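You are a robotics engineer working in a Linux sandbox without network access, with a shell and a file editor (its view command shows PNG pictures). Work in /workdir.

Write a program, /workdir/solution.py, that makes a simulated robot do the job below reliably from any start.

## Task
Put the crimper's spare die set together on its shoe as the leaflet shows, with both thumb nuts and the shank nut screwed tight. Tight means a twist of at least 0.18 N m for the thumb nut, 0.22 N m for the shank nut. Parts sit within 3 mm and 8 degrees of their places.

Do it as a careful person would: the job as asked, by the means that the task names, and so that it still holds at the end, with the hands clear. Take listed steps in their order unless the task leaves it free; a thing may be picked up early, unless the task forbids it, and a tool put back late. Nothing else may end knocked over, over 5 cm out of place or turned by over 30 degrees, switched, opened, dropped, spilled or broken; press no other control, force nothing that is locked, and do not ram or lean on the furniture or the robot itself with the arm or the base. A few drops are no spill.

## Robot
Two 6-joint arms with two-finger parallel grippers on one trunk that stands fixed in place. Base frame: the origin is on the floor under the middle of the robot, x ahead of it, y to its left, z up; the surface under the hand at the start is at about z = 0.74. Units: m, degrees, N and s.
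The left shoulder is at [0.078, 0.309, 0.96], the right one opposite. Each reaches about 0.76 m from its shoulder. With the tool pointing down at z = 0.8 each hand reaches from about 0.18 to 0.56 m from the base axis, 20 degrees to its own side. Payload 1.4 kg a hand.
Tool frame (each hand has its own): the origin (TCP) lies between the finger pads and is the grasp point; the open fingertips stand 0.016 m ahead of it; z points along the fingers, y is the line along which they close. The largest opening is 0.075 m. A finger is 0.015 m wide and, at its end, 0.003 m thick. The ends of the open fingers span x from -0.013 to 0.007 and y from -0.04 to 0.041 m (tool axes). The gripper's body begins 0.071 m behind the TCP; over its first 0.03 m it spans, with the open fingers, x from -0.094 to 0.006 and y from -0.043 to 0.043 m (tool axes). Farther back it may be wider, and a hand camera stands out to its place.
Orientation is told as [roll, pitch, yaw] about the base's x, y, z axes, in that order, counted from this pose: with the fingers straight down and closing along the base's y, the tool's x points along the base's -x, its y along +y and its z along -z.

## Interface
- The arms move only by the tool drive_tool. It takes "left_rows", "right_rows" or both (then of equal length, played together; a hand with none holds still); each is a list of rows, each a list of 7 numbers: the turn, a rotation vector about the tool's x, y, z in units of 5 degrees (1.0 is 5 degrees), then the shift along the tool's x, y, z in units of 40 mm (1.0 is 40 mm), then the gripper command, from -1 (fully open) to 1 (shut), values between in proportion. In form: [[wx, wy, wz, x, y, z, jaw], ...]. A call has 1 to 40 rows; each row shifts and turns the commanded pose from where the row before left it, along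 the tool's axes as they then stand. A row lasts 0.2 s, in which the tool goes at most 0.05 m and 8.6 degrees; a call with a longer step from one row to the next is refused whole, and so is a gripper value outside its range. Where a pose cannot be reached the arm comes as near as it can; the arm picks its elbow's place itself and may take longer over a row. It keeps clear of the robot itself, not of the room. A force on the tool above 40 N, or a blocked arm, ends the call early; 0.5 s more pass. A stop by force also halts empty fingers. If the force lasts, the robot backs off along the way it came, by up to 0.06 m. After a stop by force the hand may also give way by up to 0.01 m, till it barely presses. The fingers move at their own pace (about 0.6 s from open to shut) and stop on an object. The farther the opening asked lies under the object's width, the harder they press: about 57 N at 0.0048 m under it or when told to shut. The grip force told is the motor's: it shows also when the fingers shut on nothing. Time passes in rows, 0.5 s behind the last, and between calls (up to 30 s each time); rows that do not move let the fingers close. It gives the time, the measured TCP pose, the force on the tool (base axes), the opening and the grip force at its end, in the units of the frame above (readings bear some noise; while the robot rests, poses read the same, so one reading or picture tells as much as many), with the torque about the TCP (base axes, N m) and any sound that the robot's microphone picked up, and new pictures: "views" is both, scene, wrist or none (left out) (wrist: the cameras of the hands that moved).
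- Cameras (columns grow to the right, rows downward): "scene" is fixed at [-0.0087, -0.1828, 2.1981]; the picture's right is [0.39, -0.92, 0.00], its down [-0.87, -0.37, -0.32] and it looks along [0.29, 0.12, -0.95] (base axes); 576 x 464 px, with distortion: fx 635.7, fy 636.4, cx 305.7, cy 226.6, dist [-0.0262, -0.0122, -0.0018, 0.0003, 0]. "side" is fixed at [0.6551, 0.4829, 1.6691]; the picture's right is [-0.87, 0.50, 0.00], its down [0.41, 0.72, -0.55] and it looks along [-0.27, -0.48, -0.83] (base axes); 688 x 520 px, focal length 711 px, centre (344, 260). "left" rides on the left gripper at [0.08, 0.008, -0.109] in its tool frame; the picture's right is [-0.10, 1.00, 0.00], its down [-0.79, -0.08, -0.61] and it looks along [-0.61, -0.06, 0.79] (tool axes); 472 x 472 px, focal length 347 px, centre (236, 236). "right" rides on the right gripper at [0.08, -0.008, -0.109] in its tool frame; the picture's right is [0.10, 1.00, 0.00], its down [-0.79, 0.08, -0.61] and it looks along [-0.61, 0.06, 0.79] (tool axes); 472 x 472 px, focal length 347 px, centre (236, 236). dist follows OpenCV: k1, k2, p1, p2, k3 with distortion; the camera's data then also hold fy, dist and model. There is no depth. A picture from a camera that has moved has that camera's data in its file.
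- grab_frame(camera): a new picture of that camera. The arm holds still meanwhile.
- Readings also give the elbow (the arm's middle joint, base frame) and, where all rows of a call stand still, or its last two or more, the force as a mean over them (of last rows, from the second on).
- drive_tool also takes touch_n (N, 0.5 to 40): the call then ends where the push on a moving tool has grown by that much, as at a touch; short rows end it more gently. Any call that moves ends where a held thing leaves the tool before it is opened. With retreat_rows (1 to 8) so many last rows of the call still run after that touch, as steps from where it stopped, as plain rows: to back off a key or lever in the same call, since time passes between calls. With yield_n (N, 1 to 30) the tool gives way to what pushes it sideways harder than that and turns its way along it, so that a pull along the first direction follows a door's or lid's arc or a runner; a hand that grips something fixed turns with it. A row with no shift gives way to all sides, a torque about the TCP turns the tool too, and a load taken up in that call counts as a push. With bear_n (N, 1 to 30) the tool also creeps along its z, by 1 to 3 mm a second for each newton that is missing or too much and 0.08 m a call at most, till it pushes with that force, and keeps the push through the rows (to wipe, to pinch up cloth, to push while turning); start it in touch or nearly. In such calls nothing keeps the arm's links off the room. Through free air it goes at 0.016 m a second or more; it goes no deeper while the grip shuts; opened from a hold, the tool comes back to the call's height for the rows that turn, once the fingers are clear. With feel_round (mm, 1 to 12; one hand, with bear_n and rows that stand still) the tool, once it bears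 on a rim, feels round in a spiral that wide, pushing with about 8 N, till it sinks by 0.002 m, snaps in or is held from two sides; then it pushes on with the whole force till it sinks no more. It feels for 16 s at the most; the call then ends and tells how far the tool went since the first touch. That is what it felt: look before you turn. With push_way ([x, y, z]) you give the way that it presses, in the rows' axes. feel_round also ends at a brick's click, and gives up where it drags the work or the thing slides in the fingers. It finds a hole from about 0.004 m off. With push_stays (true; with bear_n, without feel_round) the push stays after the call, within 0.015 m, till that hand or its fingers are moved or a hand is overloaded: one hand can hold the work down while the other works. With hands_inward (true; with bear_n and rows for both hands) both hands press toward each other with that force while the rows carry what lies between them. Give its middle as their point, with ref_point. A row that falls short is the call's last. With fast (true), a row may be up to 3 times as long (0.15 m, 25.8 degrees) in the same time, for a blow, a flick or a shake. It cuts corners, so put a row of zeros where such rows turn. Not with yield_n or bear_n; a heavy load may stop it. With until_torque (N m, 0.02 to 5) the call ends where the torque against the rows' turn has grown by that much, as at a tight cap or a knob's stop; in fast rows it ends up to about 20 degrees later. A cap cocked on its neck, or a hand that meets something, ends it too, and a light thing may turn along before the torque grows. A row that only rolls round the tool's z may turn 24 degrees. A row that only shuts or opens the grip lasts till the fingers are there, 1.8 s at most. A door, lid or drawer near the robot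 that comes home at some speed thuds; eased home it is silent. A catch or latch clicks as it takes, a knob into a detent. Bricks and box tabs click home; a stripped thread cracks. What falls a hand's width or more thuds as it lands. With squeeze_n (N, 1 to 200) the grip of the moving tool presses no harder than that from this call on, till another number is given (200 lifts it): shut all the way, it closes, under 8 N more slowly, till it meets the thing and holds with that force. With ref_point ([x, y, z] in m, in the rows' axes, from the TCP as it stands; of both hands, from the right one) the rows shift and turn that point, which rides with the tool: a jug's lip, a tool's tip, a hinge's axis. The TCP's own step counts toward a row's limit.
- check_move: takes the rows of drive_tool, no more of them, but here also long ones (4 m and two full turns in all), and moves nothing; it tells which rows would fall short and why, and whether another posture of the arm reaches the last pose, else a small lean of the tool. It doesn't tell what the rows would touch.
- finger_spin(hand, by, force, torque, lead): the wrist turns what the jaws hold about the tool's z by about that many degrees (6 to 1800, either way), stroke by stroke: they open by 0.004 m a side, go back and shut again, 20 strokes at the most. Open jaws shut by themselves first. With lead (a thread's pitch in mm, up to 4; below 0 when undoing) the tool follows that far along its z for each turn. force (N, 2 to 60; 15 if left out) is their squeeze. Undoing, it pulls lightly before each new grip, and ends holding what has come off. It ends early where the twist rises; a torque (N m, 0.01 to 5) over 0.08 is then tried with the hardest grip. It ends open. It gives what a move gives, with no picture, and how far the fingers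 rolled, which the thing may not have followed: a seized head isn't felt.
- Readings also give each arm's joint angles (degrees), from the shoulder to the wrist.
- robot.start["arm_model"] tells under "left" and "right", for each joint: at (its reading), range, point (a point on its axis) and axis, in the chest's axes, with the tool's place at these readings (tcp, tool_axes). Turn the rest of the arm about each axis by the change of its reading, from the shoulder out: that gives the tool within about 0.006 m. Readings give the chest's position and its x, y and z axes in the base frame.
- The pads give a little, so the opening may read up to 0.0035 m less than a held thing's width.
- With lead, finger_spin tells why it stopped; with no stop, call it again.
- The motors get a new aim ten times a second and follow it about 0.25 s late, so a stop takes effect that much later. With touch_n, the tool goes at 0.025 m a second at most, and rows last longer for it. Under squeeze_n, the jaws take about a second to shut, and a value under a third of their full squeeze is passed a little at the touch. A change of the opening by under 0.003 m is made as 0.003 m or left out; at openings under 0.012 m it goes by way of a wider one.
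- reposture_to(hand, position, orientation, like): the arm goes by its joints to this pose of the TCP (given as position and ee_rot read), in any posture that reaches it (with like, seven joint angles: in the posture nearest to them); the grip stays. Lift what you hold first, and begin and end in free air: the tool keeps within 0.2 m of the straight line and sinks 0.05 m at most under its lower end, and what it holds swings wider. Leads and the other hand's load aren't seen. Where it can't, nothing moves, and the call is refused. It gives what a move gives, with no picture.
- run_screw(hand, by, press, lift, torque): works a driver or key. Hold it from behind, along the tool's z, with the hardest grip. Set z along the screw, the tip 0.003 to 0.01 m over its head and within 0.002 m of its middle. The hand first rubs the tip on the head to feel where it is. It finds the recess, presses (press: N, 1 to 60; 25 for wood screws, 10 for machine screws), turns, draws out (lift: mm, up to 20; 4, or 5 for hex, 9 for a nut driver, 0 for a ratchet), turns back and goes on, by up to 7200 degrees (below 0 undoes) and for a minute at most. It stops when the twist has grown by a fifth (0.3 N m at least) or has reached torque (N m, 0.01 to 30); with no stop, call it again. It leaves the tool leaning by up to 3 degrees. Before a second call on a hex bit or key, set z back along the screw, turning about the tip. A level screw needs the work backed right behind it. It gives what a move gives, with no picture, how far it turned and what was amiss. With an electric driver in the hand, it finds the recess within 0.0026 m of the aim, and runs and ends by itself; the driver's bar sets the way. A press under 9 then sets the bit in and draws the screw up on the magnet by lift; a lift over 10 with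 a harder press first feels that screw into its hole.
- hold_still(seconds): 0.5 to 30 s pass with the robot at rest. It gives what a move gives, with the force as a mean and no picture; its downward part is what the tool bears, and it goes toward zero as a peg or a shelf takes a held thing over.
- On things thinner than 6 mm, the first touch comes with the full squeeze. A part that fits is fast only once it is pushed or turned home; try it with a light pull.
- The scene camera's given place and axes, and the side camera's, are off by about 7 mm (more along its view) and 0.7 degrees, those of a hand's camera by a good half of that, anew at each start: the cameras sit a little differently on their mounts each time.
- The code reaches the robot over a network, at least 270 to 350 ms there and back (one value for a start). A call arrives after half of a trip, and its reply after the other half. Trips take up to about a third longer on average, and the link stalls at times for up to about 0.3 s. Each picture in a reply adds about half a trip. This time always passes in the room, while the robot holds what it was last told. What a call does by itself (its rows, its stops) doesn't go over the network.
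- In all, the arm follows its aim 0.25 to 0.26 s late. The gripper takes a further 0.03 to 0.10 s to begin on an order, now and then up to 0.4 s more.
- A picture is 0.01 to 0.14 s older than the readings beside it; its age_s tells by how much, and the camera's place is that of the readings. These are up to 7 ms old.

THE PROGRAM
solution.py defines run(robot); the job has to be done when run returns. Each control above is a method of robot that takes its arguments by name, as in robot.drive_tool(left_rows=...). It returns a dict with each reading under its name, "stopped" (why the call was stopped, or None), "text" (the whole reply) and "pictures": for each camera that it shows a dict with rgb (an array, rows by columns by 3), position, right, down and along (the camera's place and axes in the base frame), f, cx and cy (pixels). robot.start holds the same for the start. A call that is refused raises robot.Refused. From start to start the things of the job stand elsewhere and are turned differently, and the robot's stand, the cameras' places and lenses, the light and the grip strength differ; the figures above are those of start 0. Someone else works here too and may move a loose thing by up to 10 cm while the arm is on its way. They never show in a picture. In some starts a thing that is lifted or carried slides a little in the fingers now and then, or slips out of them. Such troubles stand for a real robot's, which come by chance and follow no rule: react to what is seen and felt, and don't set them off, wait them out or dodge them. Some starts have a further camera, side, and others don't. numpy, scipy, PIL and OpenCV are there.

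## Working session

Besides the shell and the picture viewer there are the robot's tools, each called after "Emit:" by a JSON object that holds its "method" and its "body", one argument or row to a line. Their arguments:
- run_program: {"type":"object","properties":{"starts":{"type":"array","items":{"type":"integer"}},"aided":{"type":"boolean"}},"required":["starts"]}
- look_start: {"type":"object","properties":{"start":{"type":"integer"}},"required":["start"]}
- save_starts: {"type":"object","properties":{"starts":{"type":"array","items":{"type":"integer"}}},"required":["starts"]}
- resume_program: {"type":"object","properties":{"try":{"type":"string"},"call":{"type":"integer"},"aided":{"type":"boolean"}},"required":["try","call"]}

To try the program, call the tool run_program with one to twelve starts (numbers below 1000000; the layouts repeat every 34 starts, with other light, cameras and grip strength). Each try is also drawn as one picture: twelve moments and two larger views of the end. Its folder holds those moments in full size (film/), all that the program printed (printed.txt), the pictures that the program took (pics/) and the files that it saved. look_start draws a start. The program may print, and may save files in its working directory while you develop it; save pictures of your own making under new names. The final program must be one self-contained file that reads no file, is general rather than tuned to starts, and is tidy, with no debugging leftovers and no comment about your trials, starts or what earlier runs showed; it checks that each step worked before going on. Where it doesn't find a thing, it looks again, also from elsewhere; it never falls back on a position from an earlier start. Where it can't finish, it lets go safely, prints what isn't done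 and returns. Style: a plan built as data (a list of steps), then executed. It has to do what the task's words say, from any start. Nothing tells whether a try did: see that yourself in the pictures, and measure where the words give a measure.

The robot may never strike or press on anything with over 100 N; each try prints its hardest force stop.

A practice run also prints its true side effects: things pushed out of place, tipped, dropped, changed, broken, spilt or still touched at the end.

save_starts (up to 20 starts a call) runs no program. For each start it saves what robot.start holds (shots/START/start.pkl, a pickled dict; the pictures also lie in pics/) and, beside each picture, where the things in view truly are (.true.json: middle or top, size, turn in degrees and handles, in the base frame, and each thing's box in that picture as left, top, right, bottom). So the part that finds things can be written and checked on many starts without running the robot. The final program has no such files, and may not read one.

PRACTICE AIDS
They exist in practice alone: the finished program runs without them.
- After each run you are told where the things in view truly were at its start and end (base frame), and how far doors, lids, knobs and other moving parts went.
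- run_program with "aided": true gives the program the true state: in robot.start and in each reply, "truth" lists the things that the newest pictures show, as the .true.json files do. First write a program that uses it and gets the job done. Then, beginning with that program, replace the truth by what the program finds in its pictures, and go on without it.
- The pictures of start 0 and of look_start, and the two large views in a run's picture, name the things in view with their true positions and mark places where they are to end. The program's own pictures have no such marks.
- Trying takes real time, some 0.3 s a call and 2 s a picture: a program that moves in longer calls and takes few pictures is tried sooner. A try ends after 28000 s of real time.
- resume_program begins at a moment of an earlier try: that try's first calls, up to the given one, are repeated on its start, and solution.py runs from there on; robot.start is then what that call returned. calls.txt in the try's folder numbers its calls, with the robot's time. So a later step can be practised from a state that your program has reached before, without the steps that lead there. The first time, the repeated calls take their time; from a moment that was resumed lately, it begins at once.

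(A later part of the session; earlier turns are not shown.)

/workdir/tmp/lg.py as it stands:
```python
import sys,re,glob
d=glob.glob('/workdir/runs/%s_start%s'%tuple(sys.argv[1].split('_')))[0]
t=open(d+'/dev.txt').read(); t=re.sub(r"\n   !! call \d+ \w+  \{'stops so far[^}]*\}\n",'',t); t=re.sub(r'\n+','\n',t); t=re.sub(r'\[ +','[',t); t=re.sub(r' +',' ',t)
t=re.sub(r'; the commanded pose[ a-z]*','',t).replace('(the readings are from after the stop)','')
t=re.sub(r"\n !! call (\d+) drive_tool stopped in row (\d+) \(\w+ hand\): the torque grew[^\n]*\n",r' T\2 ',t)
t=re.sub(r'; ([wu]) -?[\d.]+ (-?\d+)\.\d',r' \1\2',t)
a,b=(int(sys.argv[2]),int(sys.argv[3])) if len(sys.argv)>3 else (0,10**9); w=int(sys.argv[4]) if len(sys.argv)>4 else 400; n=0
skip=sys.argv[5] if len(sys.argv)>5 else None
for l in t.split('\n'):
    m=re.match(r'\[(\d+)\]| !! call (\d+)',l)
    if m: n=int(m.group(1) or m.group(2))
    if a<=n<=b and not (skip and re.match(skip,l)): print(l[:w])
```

```bash
cd /workdir && python tmp/lg.py 031_13 60 760 520 '(left_|right_|SPIN)' | sed -E 's/plate 0.819 (-?[0-9]+)/P\1/g; s/TRUE //g; s/punch 0\.8[0-9]+ -?[0-9]+ //g' | cut -c1-330
```

```text
[62] done: pillar in the left hole
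sits 429.5 4.3 0.1; 
[65] t=140 PICK pillar left direct tilt 35 cost 0.7 opening 34.0; 
[77] place direct cost 1.1 drop 0 width 15.1 slid [-0.1 0.6 0.6 -0.3 0.3 0.3]; over [-0.5 0.1 22.8 0.1 0.2 -0. ]; in 0 13.0; in 0 1.0; in 0 -0.8; sits 0.1 -0.0 0.5; 
[90] done: pillar in the right hole
sits 104.8 -23.3 0.4; 
[93] FORGOT spring; 
[93] spring over the left pillar: the spring is not where it was
[98] FOUND spring 0.68/0.68 at [0.584, 0.073, 0.761] tilt 0 sits 112.5 -25.1 0.0; 
[100] t=204 PICK spring left direct tilt 30 cost 0.8 opening 44.0; 
[116] place direct cost 1.0 drop 0 width 25.5 slid [0.2 -0.6 -0.8 0.7 0.5 -0.3]; over [-0.7 -0.3 74.1 0.2 0.2 -0.1]; in 0 63.3; in 0 51.9; in 0 40.5; in 0 28.8; in 0 18.5; in 0 8.7; in 0 1.2; in 0 0.9; sits 0.1 1.1 0.3; 
[135] done: spring over the left pillar
sits 93.9 -22.7 0.1; 
[138] t=277 PICK spring right direct tilt 20 cost 0.4 opening 44.0; 
[151] place direct cost 0.5 drop 0 width 24.9 slid [3.9 -0. -0.6 0.2 2.2 -0.2]; over [0.5 -0.6 77.2 -0.2 0. -0.1]; in 0 68.1; in 0 59.0; in 0 50.0; in 0 42.1; in 0 33.5; in 0 25.4; in 0 17.2; in 0 9.2; in 0 1.8; in 0 1.4; in 2 1.7; in 3.5 1.6; sits 0.3 1.6 0.5; 
[174] done: spring over the right pillar
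sits 430.4 -63.9 39.1; 
[177] t=340 PICK punch plate right direct tilt 18 cost 0.7 opening 58.0; 
[190] place direct cost 0.5 drop 0 width 39.8 slid [0.7 0.1 0.3 0. -0. 0.2]; over [-0. -0.8 27.5 0. 0.3 -0.1]; in 0 18.8; in 0 10.6; in 0 5.7; in 0 2.1; in 0 1.0; in 2 0.3; sits 1.8 -0.1 0.3; 
[207] done: punch plate on the pillars
sits 308.8 -51.8 0.2; 
[211] t=400 PICK punch left direct tilt 24 cost 0.4 opening 34.0; 
[223] place direct cost 1.0 drop 0 width 14.3 slid [1. -0.4 0. 0.6 0.6 -0.5]; over [-0.2 0.5 40. 0.3 0.1 -0.2]; in 0 30.2; in 0 21.7; in 0 13.7; in 0 5.8; in 0 -0.3; sits 0.5 0.7 0.8; 
[238] done: punch through the boss
sits 283.8 -57.7 95.3; 
[242] t=453 PICK shank nut left direct tilt 57 cost 2.5 opening 33.8; 
[258] place direct cost 3.1 drop 6 width 14.8 slid [-2.3 -0.1 0.9 0.4 -0.3 -0.3]; over [-0.8 0.1 19. 0.1 -0.1 -0.2]; in 0 10.3; in 0 4.0; sits 0.1 4.5 0.2; 
SCREW right tilt 20 sweep 110.0 -40.0; 
z 5.3 take [3.7 -4.1 -4.3]; 
z 5.4 take [0.2 5.2 0.8]; 
z 5.3 take [1.9 1.2 1. ]; before P-90 k nut 0.848 38; end -39.4 32.8 [-0.8 0.3 0.1] 6.8; after P-90 k nut 0.847 -112; 
z 5.3 take [0.5 -0.5 0.5]; before P-90 k nut 0.847 -112; end -39.7 32.8 [-2.1 1.7 0.3] 0.5; after P-91 k nut 0.846 97; 
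z 4.1 take [0. -1.5 -0.1]; before P-91 k nut 0.846 97; end -39.6 32.8 [-2.5 1.3 -1.7] -4.1; after P-91 k nut 0.846 -53; 
z 4.1 take [-1.1 -0.9 1. ]; before P-91 k nut 0.846 -53; end -39.6 32.8 [-2.2 1.3 -0.2] 4.3; after P-91 k nut 0.845 157; 
z 1.7 take [-1.9 -1.2 -0.4]; before P-91 k nut 0.845 157;  T19 end 27.3 32.8 [-2.7 -0.7 1. ] -7.0; after P-91 k nut 0.845 74; 
z 1.2 take [-1.8 -1.5 0.3] w0 w2 w3 w2; before P-90 k nut 0.845 64; end -39.2 33.3 [-2.7 0.9 -0.5] -4.7; after P-90 k nut 0.844 -76; 
z 1.2 take [-0.6 -0.6 0.8]; before P-90 k nut 0.844 -76; end -39.6 33.3 [-1.6 0.3 0.1] 2.9; after P-91 k nut 0.844 133; 
z 1.2 take [0. -0.6 -1. ]; before P-91 k nut 0.844 133; end -36.8 33.6 [-4.9 1.4 -1.7] 31.0; after P-93 k nut 0.843 18; 
z 0.2 take [0.3 0.3 -0.7] w26 w31 w33 w38 w40 w42; 
z 0.7 take [-0.8 0.8 0.1]; tight P-92 k nut 0.843 10; 
UNDO 1.7 u-6 u-5 u-12 u-19 u-23 u-17 u-19; undoing P-88 k nut 0.843 23 u-16 u-19 u-15 u-14 u-12 u-14 u-8; undoing P-88 k nut 0.843 37 u-10 u-11 u-4 u-4 u-2 u-3 u-7; undoing P-88 k nut 0.843 52 u-6; undone P-88 k nut 0.843 54; 
z 0.6 take [-1.1 0.5 1.1]; 
 !! call 415 finger_spin the twist at the wrist rose to the torque asked for {'fingers rolled': 12.0, 'strokes': 2}
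z 1.0 take [-0.4 -0.5 0.5]; tight P-91 k nut 0.843 34; 
UNDO -0.2 u-4 u-7 u-4 u-10 u-5 u-5 u-3; undoing P-88 k nut 0.843 48 u-1 u-1 u1 u-8 u-3 u-4 u-4; undoing P-88 k nut 0.843 61 u0 u-5 u-2 u-0 u2 u1 u-4; undoing P-88 k nut 0.843 75 u2; undone P-88 k nut 0.843 77; 
SCREW right tilt 20 sweep 110.0 -40.0; 
z 0.5 take [0.2 -0.6 0.9]; before P-88 k nut 0.843 77; 
 !! call 462 drive_tool stopped in row 25 (right hand): the held thing left the tool{}
end -6.5 0.0 [-22.4 1.4 3.4] 0.1; 
[462] shank nut tight on the boss: the fingers have come off the shank nut
sits 1.6 0.5 0.0; 
SCREW right tilt 20 sweep 110.0 -50.0; 
z 1.4 take [-0.9 -1.1 -0.9]; before P-90 k nut 0.843 23;  T9 end 93.3 32.8 [-4. -1.6 -0.1] -8.8; after P-90 k nut 0.843 19; 
z 0.6 take [-1.7 2.1 0.9] w15 w38 w36 w32 w24 w14 w26 w38 w40 w51; 
z 0.8 take [-0.1 0.6 -0.9]; tight P-91 k nut 0.843 15; 
UNDO -1.1 u-11 u-11 u-18 u-37 u-36 u-37 u-27; undoing P-87 k nut 0.843 26 u-16 u-15 u-14 u-9 u-8 u-5 u-4; undoing P-88 k nut 0.843 42 u-4 u-4 u-8 u0 u-5 u-1 u-2; undoing P-88 k nut 0.843 56 u-5; undone P-88 k nut 0.843 58; 
z 1.1 take [0.4 0.2 0.3]; 
 !! call 541 finger_spin the twist at the wrist rose to the torque asked for {'fingers rolled': 12.0, 'strokes': 2}
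z 1.5 take [1.5 -1.2 0.7]; tight P-90 k nut 0.843 64; 
UNDO -6.4 u-3 u-2 u1 u3 u-3 u-1 u-7; undoing P-89 k nut 0.843 78 u-6 u-8 u-2 u-7 u-4 u-6 u-3; undoing P-89 k nut 0.843 92 u-2 u-8 u-5 u-1 u-4 u-4 u-0; undoing P-89 k nut 0.844 106 u-6; undone P-90 k nut 0.844 108; 
SCREW right tilt 20 sweep 110.0 -50.0; 
z 0.9 take [-0.6 -0.3 -0.4]; before P-90 k nut 0.844 108; end -48.8 33.3 [-5. 4.6 -1.4] 13.3; after P-92 k nut 0.843 16; 
z 0.9 take [-1.2 -1.5 -0.2]; before P-92 k nut 0.843 16;  T11 end 87.6 33.3 [-2.5 0.9 -0.3] -0.8; after P-89 k nut 0.843 17; 
z -0.7 take [-2.5 3.8 1.1]; 
z -0.6 take [0.2 -0.7 -0.3] w10 w32 w34 w39 w43 w40 w39 w37 w25 w14 w23 w37 w42 w47 w57 w59 w63 w66 w68; 
z 1.3 take [1. -0. 0.3]; tight P-91 k nut 0.843 -3; 
UNDO 4.5 u-3 u-7 u-15 u-27 u-30 u-29 u-26; undoing P-87 k nut 0.843 8 u-24 u-23 u-24 u-25 u-19 u-20 u-13; undoing P-88 k nut 0.843 22 u-16 u-14 u-15 u-16 u-15 u-14 u-14; undoing P-88 k nut 0.843 36 u-4; undone P-88 k nut 0.843 38; 
SCREW right tilt 20 sweep 110.0 -50.0; 
z 0.7 take [0.5 -0.3 0.4]; before P-88 k nut 0.843 38; end -47.0 33.3 [-5.2 3.6 -0.7] 40.8; after P-93 k nut 0.843 8; 
z 0.7 take [-0.2 -1.2 0.8] w31 w48 w56 w58 w62 w62 w65 w69 w78 w68 w65 w65 w58 w55 w44 w39 w24 w18 w31 w53 w67 w70 w80; 
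z 0.4 take [-0.6 -0.2 -0.5] w16 w49 w50 w41 w32 w13 w17 w36 w52 w69 w73 w76 w67 w64 w62 w49 w18 w23 w29 w42 w46 w32 w45; 
z -0.1 take [0.8 -0.9 0.2] w25 w53 w58 w49 w39 w36 w26 w18 w33 w58 w69 w72 w77 w73 w69 w69 w57 w36 w25 w28 w40 w52 w54; 
z 0.2 take [1.2 0.1 1. ] w23 w49 w66 w64 w59 w46 w38 w26 w14 w25 w50 w63 w73 w83 w73 w69 w61 w35 w21 w24 w33 w40 w48; 
z 0.2 take [-1. -1.3 -0. ] w24 w52 w65 w65 w63 w47 w40 w30 w15 w18 w42 w58 w70 w69 w74 w70 w63 w14 w20 w25 w31 w43 w46; 
z 0.4 take [0. -0.1 -0.3] w30 w60 w75 w70 w64 w55 w46 w34 w27 w13 w32 w49 w66 w78 w79 w76 w70 w62 w45 w20 w33 w32 w46; 
z 0.2 take [0.3 0.2 0.9] w31 w63 w81 w74 w71 w63 w54 w45 w33 w21 w22 w32 w55 w66 w78 w81 w78 w65 w57 w37 w20 w30 w38; 
z 0.4 take [-0.5 -1.4 -1.1] w29 w57 w83 w88 w80 w70 w60 w48 w42 w33 w12 w20 w43 w56 w82 w91 w88 w82 w74 w61 w52 w37 w28; 
z 0.5 take [-0.1 -1. 0.8] w31 w53 w67 w85 w86 w74 w67 w61 w51 w43 w33 w10 w19 w45 w52 w70 w86 w77 w68 w64 w42 w18 w27; 
z 1.1 take [0.2 -0.6 -0.8] w24 w40 w66 w85 w88 w79 w68 w59 w52 w46 w33 w20 w18 w36 w51 w65 w78 w87 w78 w66 w61 w34 w23; 
z 1.2 take [0.4 -1.2 -1.1] w9 w27 w52 w73 w88 w90 w71 w60 w55 w45 w37 w22 w12 w20 w43 w65 w79 w85 w79 w72 w57 w44 w24; 
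z 0.9 take [-1.2 -1.6 1. ] w6 w21 w39 w65 w82 w88 w74 w65 w59 w50 w43 w29 w12 w18 w39 w64 w70 w83 w80 w70 w61 w40 w37; 
z 0.9 take [0.1 -1.1 -0.1] w4 w22 w43 w66 w83 w93 w79 w69 w57 w48 w40 w28 w12 w20 w31 w62 w71 w83 w78 w69 w65 w39 w37; 
z 1.1 take [0.6 -0.6 0.2] w3 w24 w38 w64 w77 w90 w78 w70 w58 w54 w45 w33 w19 w14 w37 w56 w66 w89 w86 w72 w59 w52 w42; 
z 1.4 take [1.2 -0.4 -0.1] w5 w20 w41 w59 w76 w85 w73 w65 w61 w46 w35 w35 w26 w15 w31 w49 w65 w78 w82 w69 w66 w56 w18; 
z 0.9 take [0.3 -0.9 -1.2] w2 w18 w37 w56 w80 w88 w79 w68 w58 w49 w39 w32 w25 w14 w31 w50 w73 w82 w87 w78 w67 w59 w22; 
z 1.0 take [0.3 -0.7 1. ] w3 w12 w34 w53 w72 w85 w86 w71 w61 w53 w41 w36 w18 w14 w30 w51 w64 w74 w84 w66 w69 w39 w17; 
z 0.8 take [-0.7 -0.7 0.2] w4 w17 w35 w61 w75 w90 w77 w73 w66 w50 w46 w30 w28 w13 w28 w46 w70 w75 w89 w75 w62 w56 w40; 
z 1.4 take [2.5 1.3 -1. ] w6 w13 w33 w56 w75 w86 w91 w77 w63 w58 w47 w36 w28 w11 w37 w48 w71 w86 w89 w75 w65 w63 w50; 
z 1.2 take [-0.3 -1.4 1. ] w2 w8 w26 w57 w78 w87 w93 w80 w69 w61 w21 w27 w31 w42 w50 w44 w-2 w0; 
```

```bash
cd /workdir && wc -l parts/*.py && cat parts/85_screwing.py && cat parts/90_plan.py
```

```text
   156 parts/10_geometry.py
   210 parts/20_shapes.py
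   122 parts/25_kinds.py
   218 parts/30_pictures.py
   132 parts/40_estimate.py
   169 parts/50_arm.py
    86 parts/55_terrain.py
   124 parts/60_world.py
   201 parts/65_finder.py
   174 parts/70_planner.py
    65 parts/75_routes.py
   123 parts/78_scout.py
   189 parts/80_worker.py
   131 parts/85_screwing.py
   120 parts/90_plan.py
  2220 total


# ------------------------------------------------------------------ screwing

class Screwer:
    """Turns a nut that stands on its thread, stroke by stroke, about the upright through it."""

    OVERLAP, SPARE, DRAG = {"thumb nut": (14, 6.5), "shank nut": (23, 11)}, 6, 0.15

    def __init__(self, worker, nut, seat):
        self.worker, self.world, self.nut, self.seat = worker, worker.world, nut, seat
        self.pinch = nut.kind.pinches[0]
        self.opening = (self.pinch.width + 2 * self.SPARE) * MM
        self.arm, self.tilt, self.first, self.last = self._best_sweep()

    def tool(self, heading, tilt):
        top, overlap = self.OVERLAP[self.nut.kind.name]
        R = tool_axes(heading, tilt)
        return pose(R, self.nut.pose[:3, 3] + (Z * (top - overlap) - R @ (tilt / 15, 0, FINGERTIP)) * MM)

    def _best_sweep(self):
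        """The arm, tilt and headings that give long strokes without much tilt."""
        terrain, hand, sweeps = self.world.terrain(without=[self.nut]), hand_at(self.opening), []
        for arm, tilt in itertools.product(self.world.arms, range(0, 51, 10)):
            def works(heading):
                qs = [arm.solve(raised(self.tool(heading, tilt), height), 5) for height in (6, -4, 30)]
                return (all(q is not None and Planner.strain(arm, q) < 2 for q in qs)
                        and terrain.room(arm.side, qs[0], hand) >= 3)

            for possible, run in itertools.groupby(range(150, -151, -10), works):
                headings = list(run)
                if possible:
                    extra = max(0, headings[0] - headings[-1] - 160) / 2
                    first, last = headings[0] - extra, headings[-1] + extra
                    sweeps.append((first - last - 1.2 * tilt, arm, tilt, first, last))
        best = max(sweeps, key=lambda sweep: sweep[0], default=None)
        if best is None or best[3] - best[4] < 20:
            raise Trouble(f"no room to turn the {self.nut.kind.name}")
        return best[1:]

    def path(self, start, end, height=0.0):
        return [self.arm.reach(raised(self.tool(heading, self.tilt), height))
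                for heading in np.linspace(start, end, int(abs(end - start) / 6.5) + 2)[1:]]

    def target(self):
        return self.tool(self.first, self.tilt)

    def sight(self):
        self.world.filter.loosen(self.nut, spread((0.05, 0.05, 0.5), 0.1))
        self.world.look(self.arm)

    @property
    def heading(self):
        across = self.arm.pose[:3, 1]
        return np.arctan2(-across[0], across[1]) / DEG

    @property
    def twist(self):
        """How hard the nut holds back, by the torque on the wrist's last joint."""
        along = self.arm.pose[:3, 2]
        return self.arm.reply[self.arm.side + "_wrist_torque"] @ along / along[2]

    def come_down(self, look):
        """Bring the open fingers down round the nut, at the first heading."""
        arm = self.arm
        for again in range(3):
            arm.move([arm.reach(raised(self.target(), height)) for height in (12, 8)], 0.5, 0.6)
            if look or again:
                self.sight()
            self.worker.centre(arm, self.target, 2)
            self.worker.descend(arm, self.target, 8)
            miss = gap(arm.pose, self.target())[:3] / MM
            dev('\nz', gap(self.nut.pose, self.seat.pose)[2] / MM, 'take', miss)
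            if length(miss[:2]) < 3.5 and miss[2] < 3:
                return
            self.worker.rise(arm, 20)
        raise Trouble(f"the fingers do not get round the {self.nut.kind.name}")

    def grip(self):
        return self.arm.relax() + self.arm.pause() + self.arm.fingers(0.0) + self.arm.pause(2)

    def check_grip(self):
        if not self.arm.gripping:
            raise Trouble(f"the fingers have come off the {self.nut.kind.name}")

    def stroke(self, rows, start):
        """After these rows, turn from heading start to the end of the sweep; tells whether the nut held back."""
        arm = self.arm
        stopped = arm.attempt(rows + arm.rows(self.path(start, self.last), 1.0, 1.0) + arm.pause(),
                              squeeze_n=40, until_torque=0.25)
        dev('end', self.heading, arm.width / MM, gap(arm.pose, self.tool(self.heading, self.tilt))[:3] / MM, self.twist * 100)
        self.check_grip()
        return bool(stopped) or self.twist > self.DRAG

    def wring(self, torque):
        """Grip hard and turn by small steps for as long as the nut holds back; tells whether it did with that torque."""
        arm = self.arm
        arm.drive(self.grip(), squeeze_n=200)
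        start, about, twists = forward(arm.side, arm.wanted), shifted(*self.nut.pose[:3, 3]), []
        for angle in np.arange(2.5, min(self.first - self.last, 60), 2.5):
            self.check_grip()
            arm.drive(arm.rows([arm.reach(about @ turned(Z, -angle) @ invert(about) @ start)], 1.0, 1.0) + arm.pause(2))
            dev('w', self.heading, self.twist * 100)
            twists.append(self.twist)
            if len(twists) > 1 and min(twists[-2:]) > torque:
                return True
            if len(twists) > 3 and np.mean(twists[-3:]) < 0.6 * self.DRAG:
                break
        return False

    def let_go(self):
        arm, heading = self.arm, self.heading
        return arm.relax() + arm.pause() + arm.fingers(self.opening) + arm.pause() + arm.rows(self.path(heading, heading, 14))

    def tighten(self, torque):
        arm, held_back = self.arm, False
        dev('\nSCREW', arm.side, 'tilt', self.tilt, 'sweep', self.first, self.last)
        self.worker.travel(arm, arm.reach(raised(self.target(), 27)))
        arm.opening, arm.pinch = self.opening, self.pinch
        for count in range(int(14 * 360 / (self.first - self.last))):
            self.come_down(held_back or count % 2 == 0)
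            if not held_back:
                held_back = self.stroke(self.grip(), self.first)
            elif self.wring(torque):
                arm.drive(self.let_go())
                self.worker.rise(arm, 15)
                return self.sight()
            elif self.twist < self.DRAG:
                held_back = self.stroke([], self.heading)
            arm.drive(self.let_go() + arm.rows(self.path(self.heading, self.first, 17)), squeeze_n=200)
        raise Trouble(f"the {self.nut.kind.name} does not come tight")


# ------------------------------------------------------------------ the job

@dataclass
class Step:
    """Seat a part at a point (mm) of the shoe or the plate, and screw it tight if a torque (N m) is given."""
    task: str
    part: Kind
    on: Kind
    at: tuple
    entry: float
    sunk: float
    drops: tuple = (0,)
    play: float = 1.0
    torque: float = 0.0

    @property
    def T(self):
        return shifted(*np.array(self.at) * MM)


SIDES = (("left", -1), ("right", 1))
PLAN = [
    Step("die block in its pocket", BLOCK, SHOE, (0, DIE_LINE, 18), entry=6, sunk=2.5, play=0.7),
    *(Step(f"clamp on the {side} stud", CLAMP, SHOE, (sign * STUD_OFFSET, DIE_LINE, 24), entry=19, sunk=12, drops=(0, 8))
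      for side, sign in SIDES),
    *(Step(f"thumb nut tight on the {side} stud", THUMB_NUT, SHOE, (sign * STUD_OFFSET, DIE_LINE, 34),
           entry=9, sunk=6.5, drops=(4.5,), torque=0.36) for side, sign in SIDES),
    Step("stop pin in the front hole", PIN, SHOE, (0, PIN_LINE, 11), entry=13, sunk=4, play=0.7),
    *(Step(f"pillar in the {side} hole", PILLAR, SHOE, (sign * PILLAR_OFFSET, DIE_LINE, 4), entry=20, sunk=4)
      for side, sign in SIDES),
    *(Step(f"spring over the {side} pillar", SPRING, SHOE, (sign * PILLAR_OFFSET, DIE_LINE, 24),
           entry=73, sunk=20, drops=(0, 10)) for side, sign in SIDES),
    Step("punch plate on the pillars", PLATE, SHOE, (0, DIE_LINE, 69), entry=28, sunk=6),
    Step("punch through the boss", PUNCH, PLATE, (0, 0, -17), entry=37, sunk=5),
    Step("shank nut tight on the boss", SHANK_NUT, PLATE, (0, 0, 12), entry=18, sunk=9, drops=(6,), torque=0.42),
]


class Fitter(Worker):
    """Carries out the steps of the plan."""

    TRIES = 12

    def fetch_early(self, failures):
        """Bring out a part that those before it in the plan would wall in; tells whether there is none."""
        world, ghosts, before = self.world, [], {}
        places = {SHOE: world.shoe.pose}
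        for step in PLAN:
            before[step.part] = list(ghosts)
            places[step.part] = places[step.on] @ step.T
            ghosts.append(Thing(step.part, places[step.part]))
        self.search(None)
        for part in world.loose():
            if length(part.middle - world.shoe.middle) < 0.2 and walled_in(world, part, before[part.kind]):
                self.transfer(part, None, failures)
                return False
        return True

    def sits(self, part, seat, above):
        """Whether a picture shows the part in its seat, at most above mm too high."""
        aside, height, angle = part.kind.miss(part.pose, seat.pose)
        if aside < 6 and abs(height) < 15 and not part.match:
            self.inspect(part)
            aside, height, angle = part.kind.miss(part.pose, seat.pose)
        dev('sits', aside, height, angle)
        return aside < 2.5 and -2.5 < height < above and angle < 7.5

    def advance(self, step, failures):
        """Bring a step one move nearer to its end; tells whether it is done."""
        seat = Seat(self.world.all(step.on)[0], step.T, step.entry, step.sunk, step.drops, step.play)
        self.search(step.part)
        parts = [part for part in self.world.loose() if part.kind is step.part]
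        if not parts:
            raise Lost(f"the {step.part.name} is not to be found")
        part = min(parts, key=lambda part: length(part.middle - seat.pose[:3, 3]))
        if not self.sits(part, seat, step.sunk + 2 if step.torque else 2.5):
            self.transfer(part, seat, failures)
            return False
        if step.torque:
            Screwer(self, part, seat).tighten(step.torque)
            if not self.sits(part, seat, 2.5):
                raise Trouble(f"the {step.part.name} is tight but not down")
        part.seated = True
        return True

    def persist(self, task, move):
        """Make move after move until the task is done, recovering from those that fail."""
        failures, failed, trouble = 0, False, Trouble("it does not come to an end")
        for _ in range(self.TRIES):
            try:
                if failed:
                    self.recover()
                failed = False
                if move(failures):
                    return
            except Lost:
                raise
            except (Trouble, self.world.robot.Refused) as error:
                failures, failed, trouble = failures + 1, True, error
                print(f"{task}: {error}")
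        raise trouble


def run(robot):
    fitter, left = Fitter(robot), list(PLAN)
    try:
        fitter.survey()
        fitter.persist("making room", fitter.fetch_early)
        while left:
            fitter.persist(left[0].task, partial(fitter.advance, left[0]))
            print("done:", left.pop(0).task)
    except (Trouble, robot.Refused) as error:
        print(f"Stopped, because {error}.  Not done: {'; '.join(step.task for step in left)}.")
    try:
        fitter.recover()
        fitter.park()
    except (Trouble, robot.Refused) as error:
        print(f"The hands could not be put away, because {error}.")
```

```bash
cd /workdir && cat parts/80_worker.py
```

```text
# ------------------------------------------------------------------ handling

class Worker(Scout):
    """Picks parts up and puts them down."""

    SWING = np.array([0.04, 0, 0, 0, 0.04, 0.06]) * DEG

    @staticmethod
    def rise(arm, mm, pace=0.4):
        """Go straight up as far as the arm reaches."""
        T = forward(arm.side, arm.wanted)
        path = (arm.solve(raised(T, height), 0) for height in np.linspace(0, mm, int(mm / 12) + 2)[1:])
        arm.move(list(itertools.takewhile(lambda q: q is not None, path)), pace)

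    def glide(self, arm, target, within, sight):
        """Come down to target(), on a slant so that no joint has to turn back, and centre there."""
        def stage(above):
            return arm.reach(raised(target(), above)) - self.SWING * above

        arm.move([stage(20), stage(13)], 0.5, 0.6)
        sight()
        arm.move([stage(6)], 0.4, 0.5)
        arm.move([stage(0)], 0.4)
        sight()
        self.centre(arm, target, within)

    @staticmethod
    def centre(arm, target, within):
        for _ in range(4):
            miss = (apply(target(), arm.tip) - apply(arm.pose, arm.tip))[:2]
            if length(miss) < within * MM:
                break
            arm.inch(miss)

    @staticmethod
    def descend(arm, target, height):
        """Bring the open fingers from height mm above target() down to it."""
        arm.move([arm.reach(backed(target(), each)) for each in np.linspace(height, 2, 3)[1:]], 0.4)
        for _ in range(4):
            left = gap(arm.pose, target())[2] / MM
            if abs(left) < 1.2:
                break
            arm.move([arm.reach(raised(forward(arm.side, arm.wanted), -np.clip(left, -3, 3)))], 0.4)

    def pick(self, part, hold):
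        arm, world, planned = hold.arm, self.world, part.pose
        in_part = hold.turn @ hold.grip.T

        def target():
            return part.pose @ in_part

        def sight():
            world.look(arm)
            step = gap(part.pose, planned)
            if not part.match or length(step[:3]) > 15 * MM or length(step[3:]) > 12 * DEG:
                raise Trouble(f"the {part.kind.name} is not where it was")

        fingertips = apply(target(), hand_at(hold.opening))[:, 2].min()
        clear = (apply(part.pose, part.shape.corners)[:, 2].max() - fingertips) / MM + 3
        spare = (hold.opening / MM - hold.grip.pinch.width) / 2
        self.travel(arm, arm.reach(raised(backed(target(), clear), 30)))
        arm.opening = hold.opening
        sight()
        self.glide(arm, lambda: backed(target(), clear), min(spare / 3, 1.5), sight)
        self.descend(arm, target, clear)
        part.T = part.T @ hold.turn
        self.grasp(arm, part, hold.grip.pinch)
        self.rise(arm, 40)
        self.check_hold(arm)

    def grasp(self, arm, part, pinch):
        """Shut the fingers on a part, which squares it up between them."""
        arm.pinch, spare = pinch, arm.opening
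        arm.drive(arm.relax() + arm.pause() + arm.fingers(0.0) + arm.pause(2), squeeze_n=200)
        if not arm.gripping or arm.width / MM > pinch.width + 2:
            arm.drive(arm.fingers(spare) + arm.pause(2))
            raise Trouble(f"the {part.kind.name} is not between the fingers")
        T = invert(arm.pose) @ part.pose
        centre = np.array(pinch.centre) * MM
        across = np.cross(Y, np.cross(T[:3, 2], Y)) if pinch.round else Y
        now = T[:3, 2] if pinch.round else T[:3, :3] @ pinch.axis
        R = rotation(np.cross(now, across / length(across))) @ T[:3, :3]
        T = pose(R, apply(T, centre) * (1, 0, 1) - R @ centre)
        self.world.filter.attach(part, arm.joints, T, recast(spread((0.8, 0.3, 0.8), (1, 2, 1)), lever=-R @ centre))
        arm.held = part

    def check_hold(self, arm):
        """Look how the part sits in the fingers."""
        for _ in range(2):
            if arm.gripping:
                self.world.look(arm)
                if arm.held.match:
                    return
        raise Trouble(f"the {arm.held.kind.name} has slipped")

    def release(self, arm, opening):
        part, rows = arm.held, arm.relax()
        self.world.put(part, part.pose, spread(1.5, 2))
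        arm.held = None
        arm.drive(rows + arm.fingers(opening) + arm.pause(2))

    @staticmethod
    def stir(arm, T, radius, push):
        """Rows that circle once about T, pressing lightly."""
        angles = np.linspace(0, 2.5 * np.pi, 11)
        circle = [shifted(*(radius * MM * np.array([np.cos(a), np.sin(a)]))) @ T for a in angles] if radius else []
        return arm.rows([arm.reach(U) for U in [T, *circle, T]], 0.3, push) + arm.pause()

    def work_in(self, arm, target, lowest, radii):
        """Press the held part down to lowest mm above target(), stirring it where it sticks; gives its height."""
        def height():
            return gap(arm.pose, target())[2] / MM

        for radius in radii:
            before = np.inf
            while lowest + 1 < height() < before - 1.5:
                before = height()
                arm.drive(self.stir(arm, raised(target(), max(before - 7, lowest - 3)), radius, 1.0))
                dev('in', radius, height())
        return height()

    def place(self, seat, hold):
        """Bring the held part over its seat and down into it, and let go."""
        arm, part = hold.arm, hold.arm.held

        def target():
            return seat.pose @ hold.turn @ invert(part.T)

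        self.travel(arm, arm.reach(raised(target(), seat.entry + 27)))
        self.check_hold(arm)
        for _ in range(5):
            self.glide(arm, lambda: raised(target(), seat.entry + 3.5), seat.play, lambda: self.check_hold(arm))
            dev('over', gap(arm.pose, target()) / U6)
            height = self.work_in(arm, target, hold.drop, (0, 2, 3.5) if seat.entry else (0, 0))
            if height < max(seat.sunk, hold.drop + 1):
                break
            arm.drive(arm.relax())
            self.rise(arm, seat.entry + 16 - height)
        else:
            raise Trouble(f"the {part.kind.name} does not go in")
        self.release(arm, hold.opening)
        if seat.entry:
            self.world.put(part, seat.pose @ hold.turn, spread((0.7, 0.7, 4), (1.5, 1.5, 3)))
        self.rise(arm, 40)
        self.world.look(arm)

    def transfer(self, part, goal, failures, waiting=()):
        """Take a part to goal or to the next stop on its way there, or else move a part that hinders that."""
        self.inspect(part)
        planner = Planner(self.world, part, failures)
        try:
            hold, seat = planner.first_transfer(goal)
        except Blocked:
            other = in_the_way(self.world, part, goal, (*waiting, part))
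            if other is None:
                part.known = False
                raise
            return self.transfer(other, None, failures, (*waiting, part))
        dev_plan(self, part, hold, seat is goal)
        self.pick(part, hold)
        seat, hold = planner.placing(hold.arm, seat)
        dev_plan(self, part, hold, seat is goal)
        self.place(seat, hold)

    def set_down(self, arm):
        """Lower what the arm holds onto free table by touch, however it sits in the fingers."""
        part = arm.held
        seat, hold = Planner(self.world, part).placing(arm, None)
        T = seat.pose @ hold.turn @ invert(part.T)
        self.travel(arm, arm.reach(raised(T, 30)))
        self.work_in(arm, lambda: T, -10, (0, 0))
        self.release(arm, hold.opening)
        part.known = False

    def recover(self):
        """Get the hands empty and up, after whatever went wrong."""
        for arm in list(self.busy):
            arm.drive(arm.relax() + arm.pause())
            if arm.held and arm.width > 2 * MM:
                self.set_down(arm)
            elif arm.held:
                below = arm.held.pose
                self.world.put(arm.held, raised(below, (TABLE - below[2, 3]) / MM), spread(30, 30))
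                arm.held.known, arm.held = False, None
            elif arm.opening < arm.width - 2 * MM:
                arm.drive(arm.fingers(arm.width + 12 * MM) + arm.pause(2))
            self.rise(arm, 40)
```

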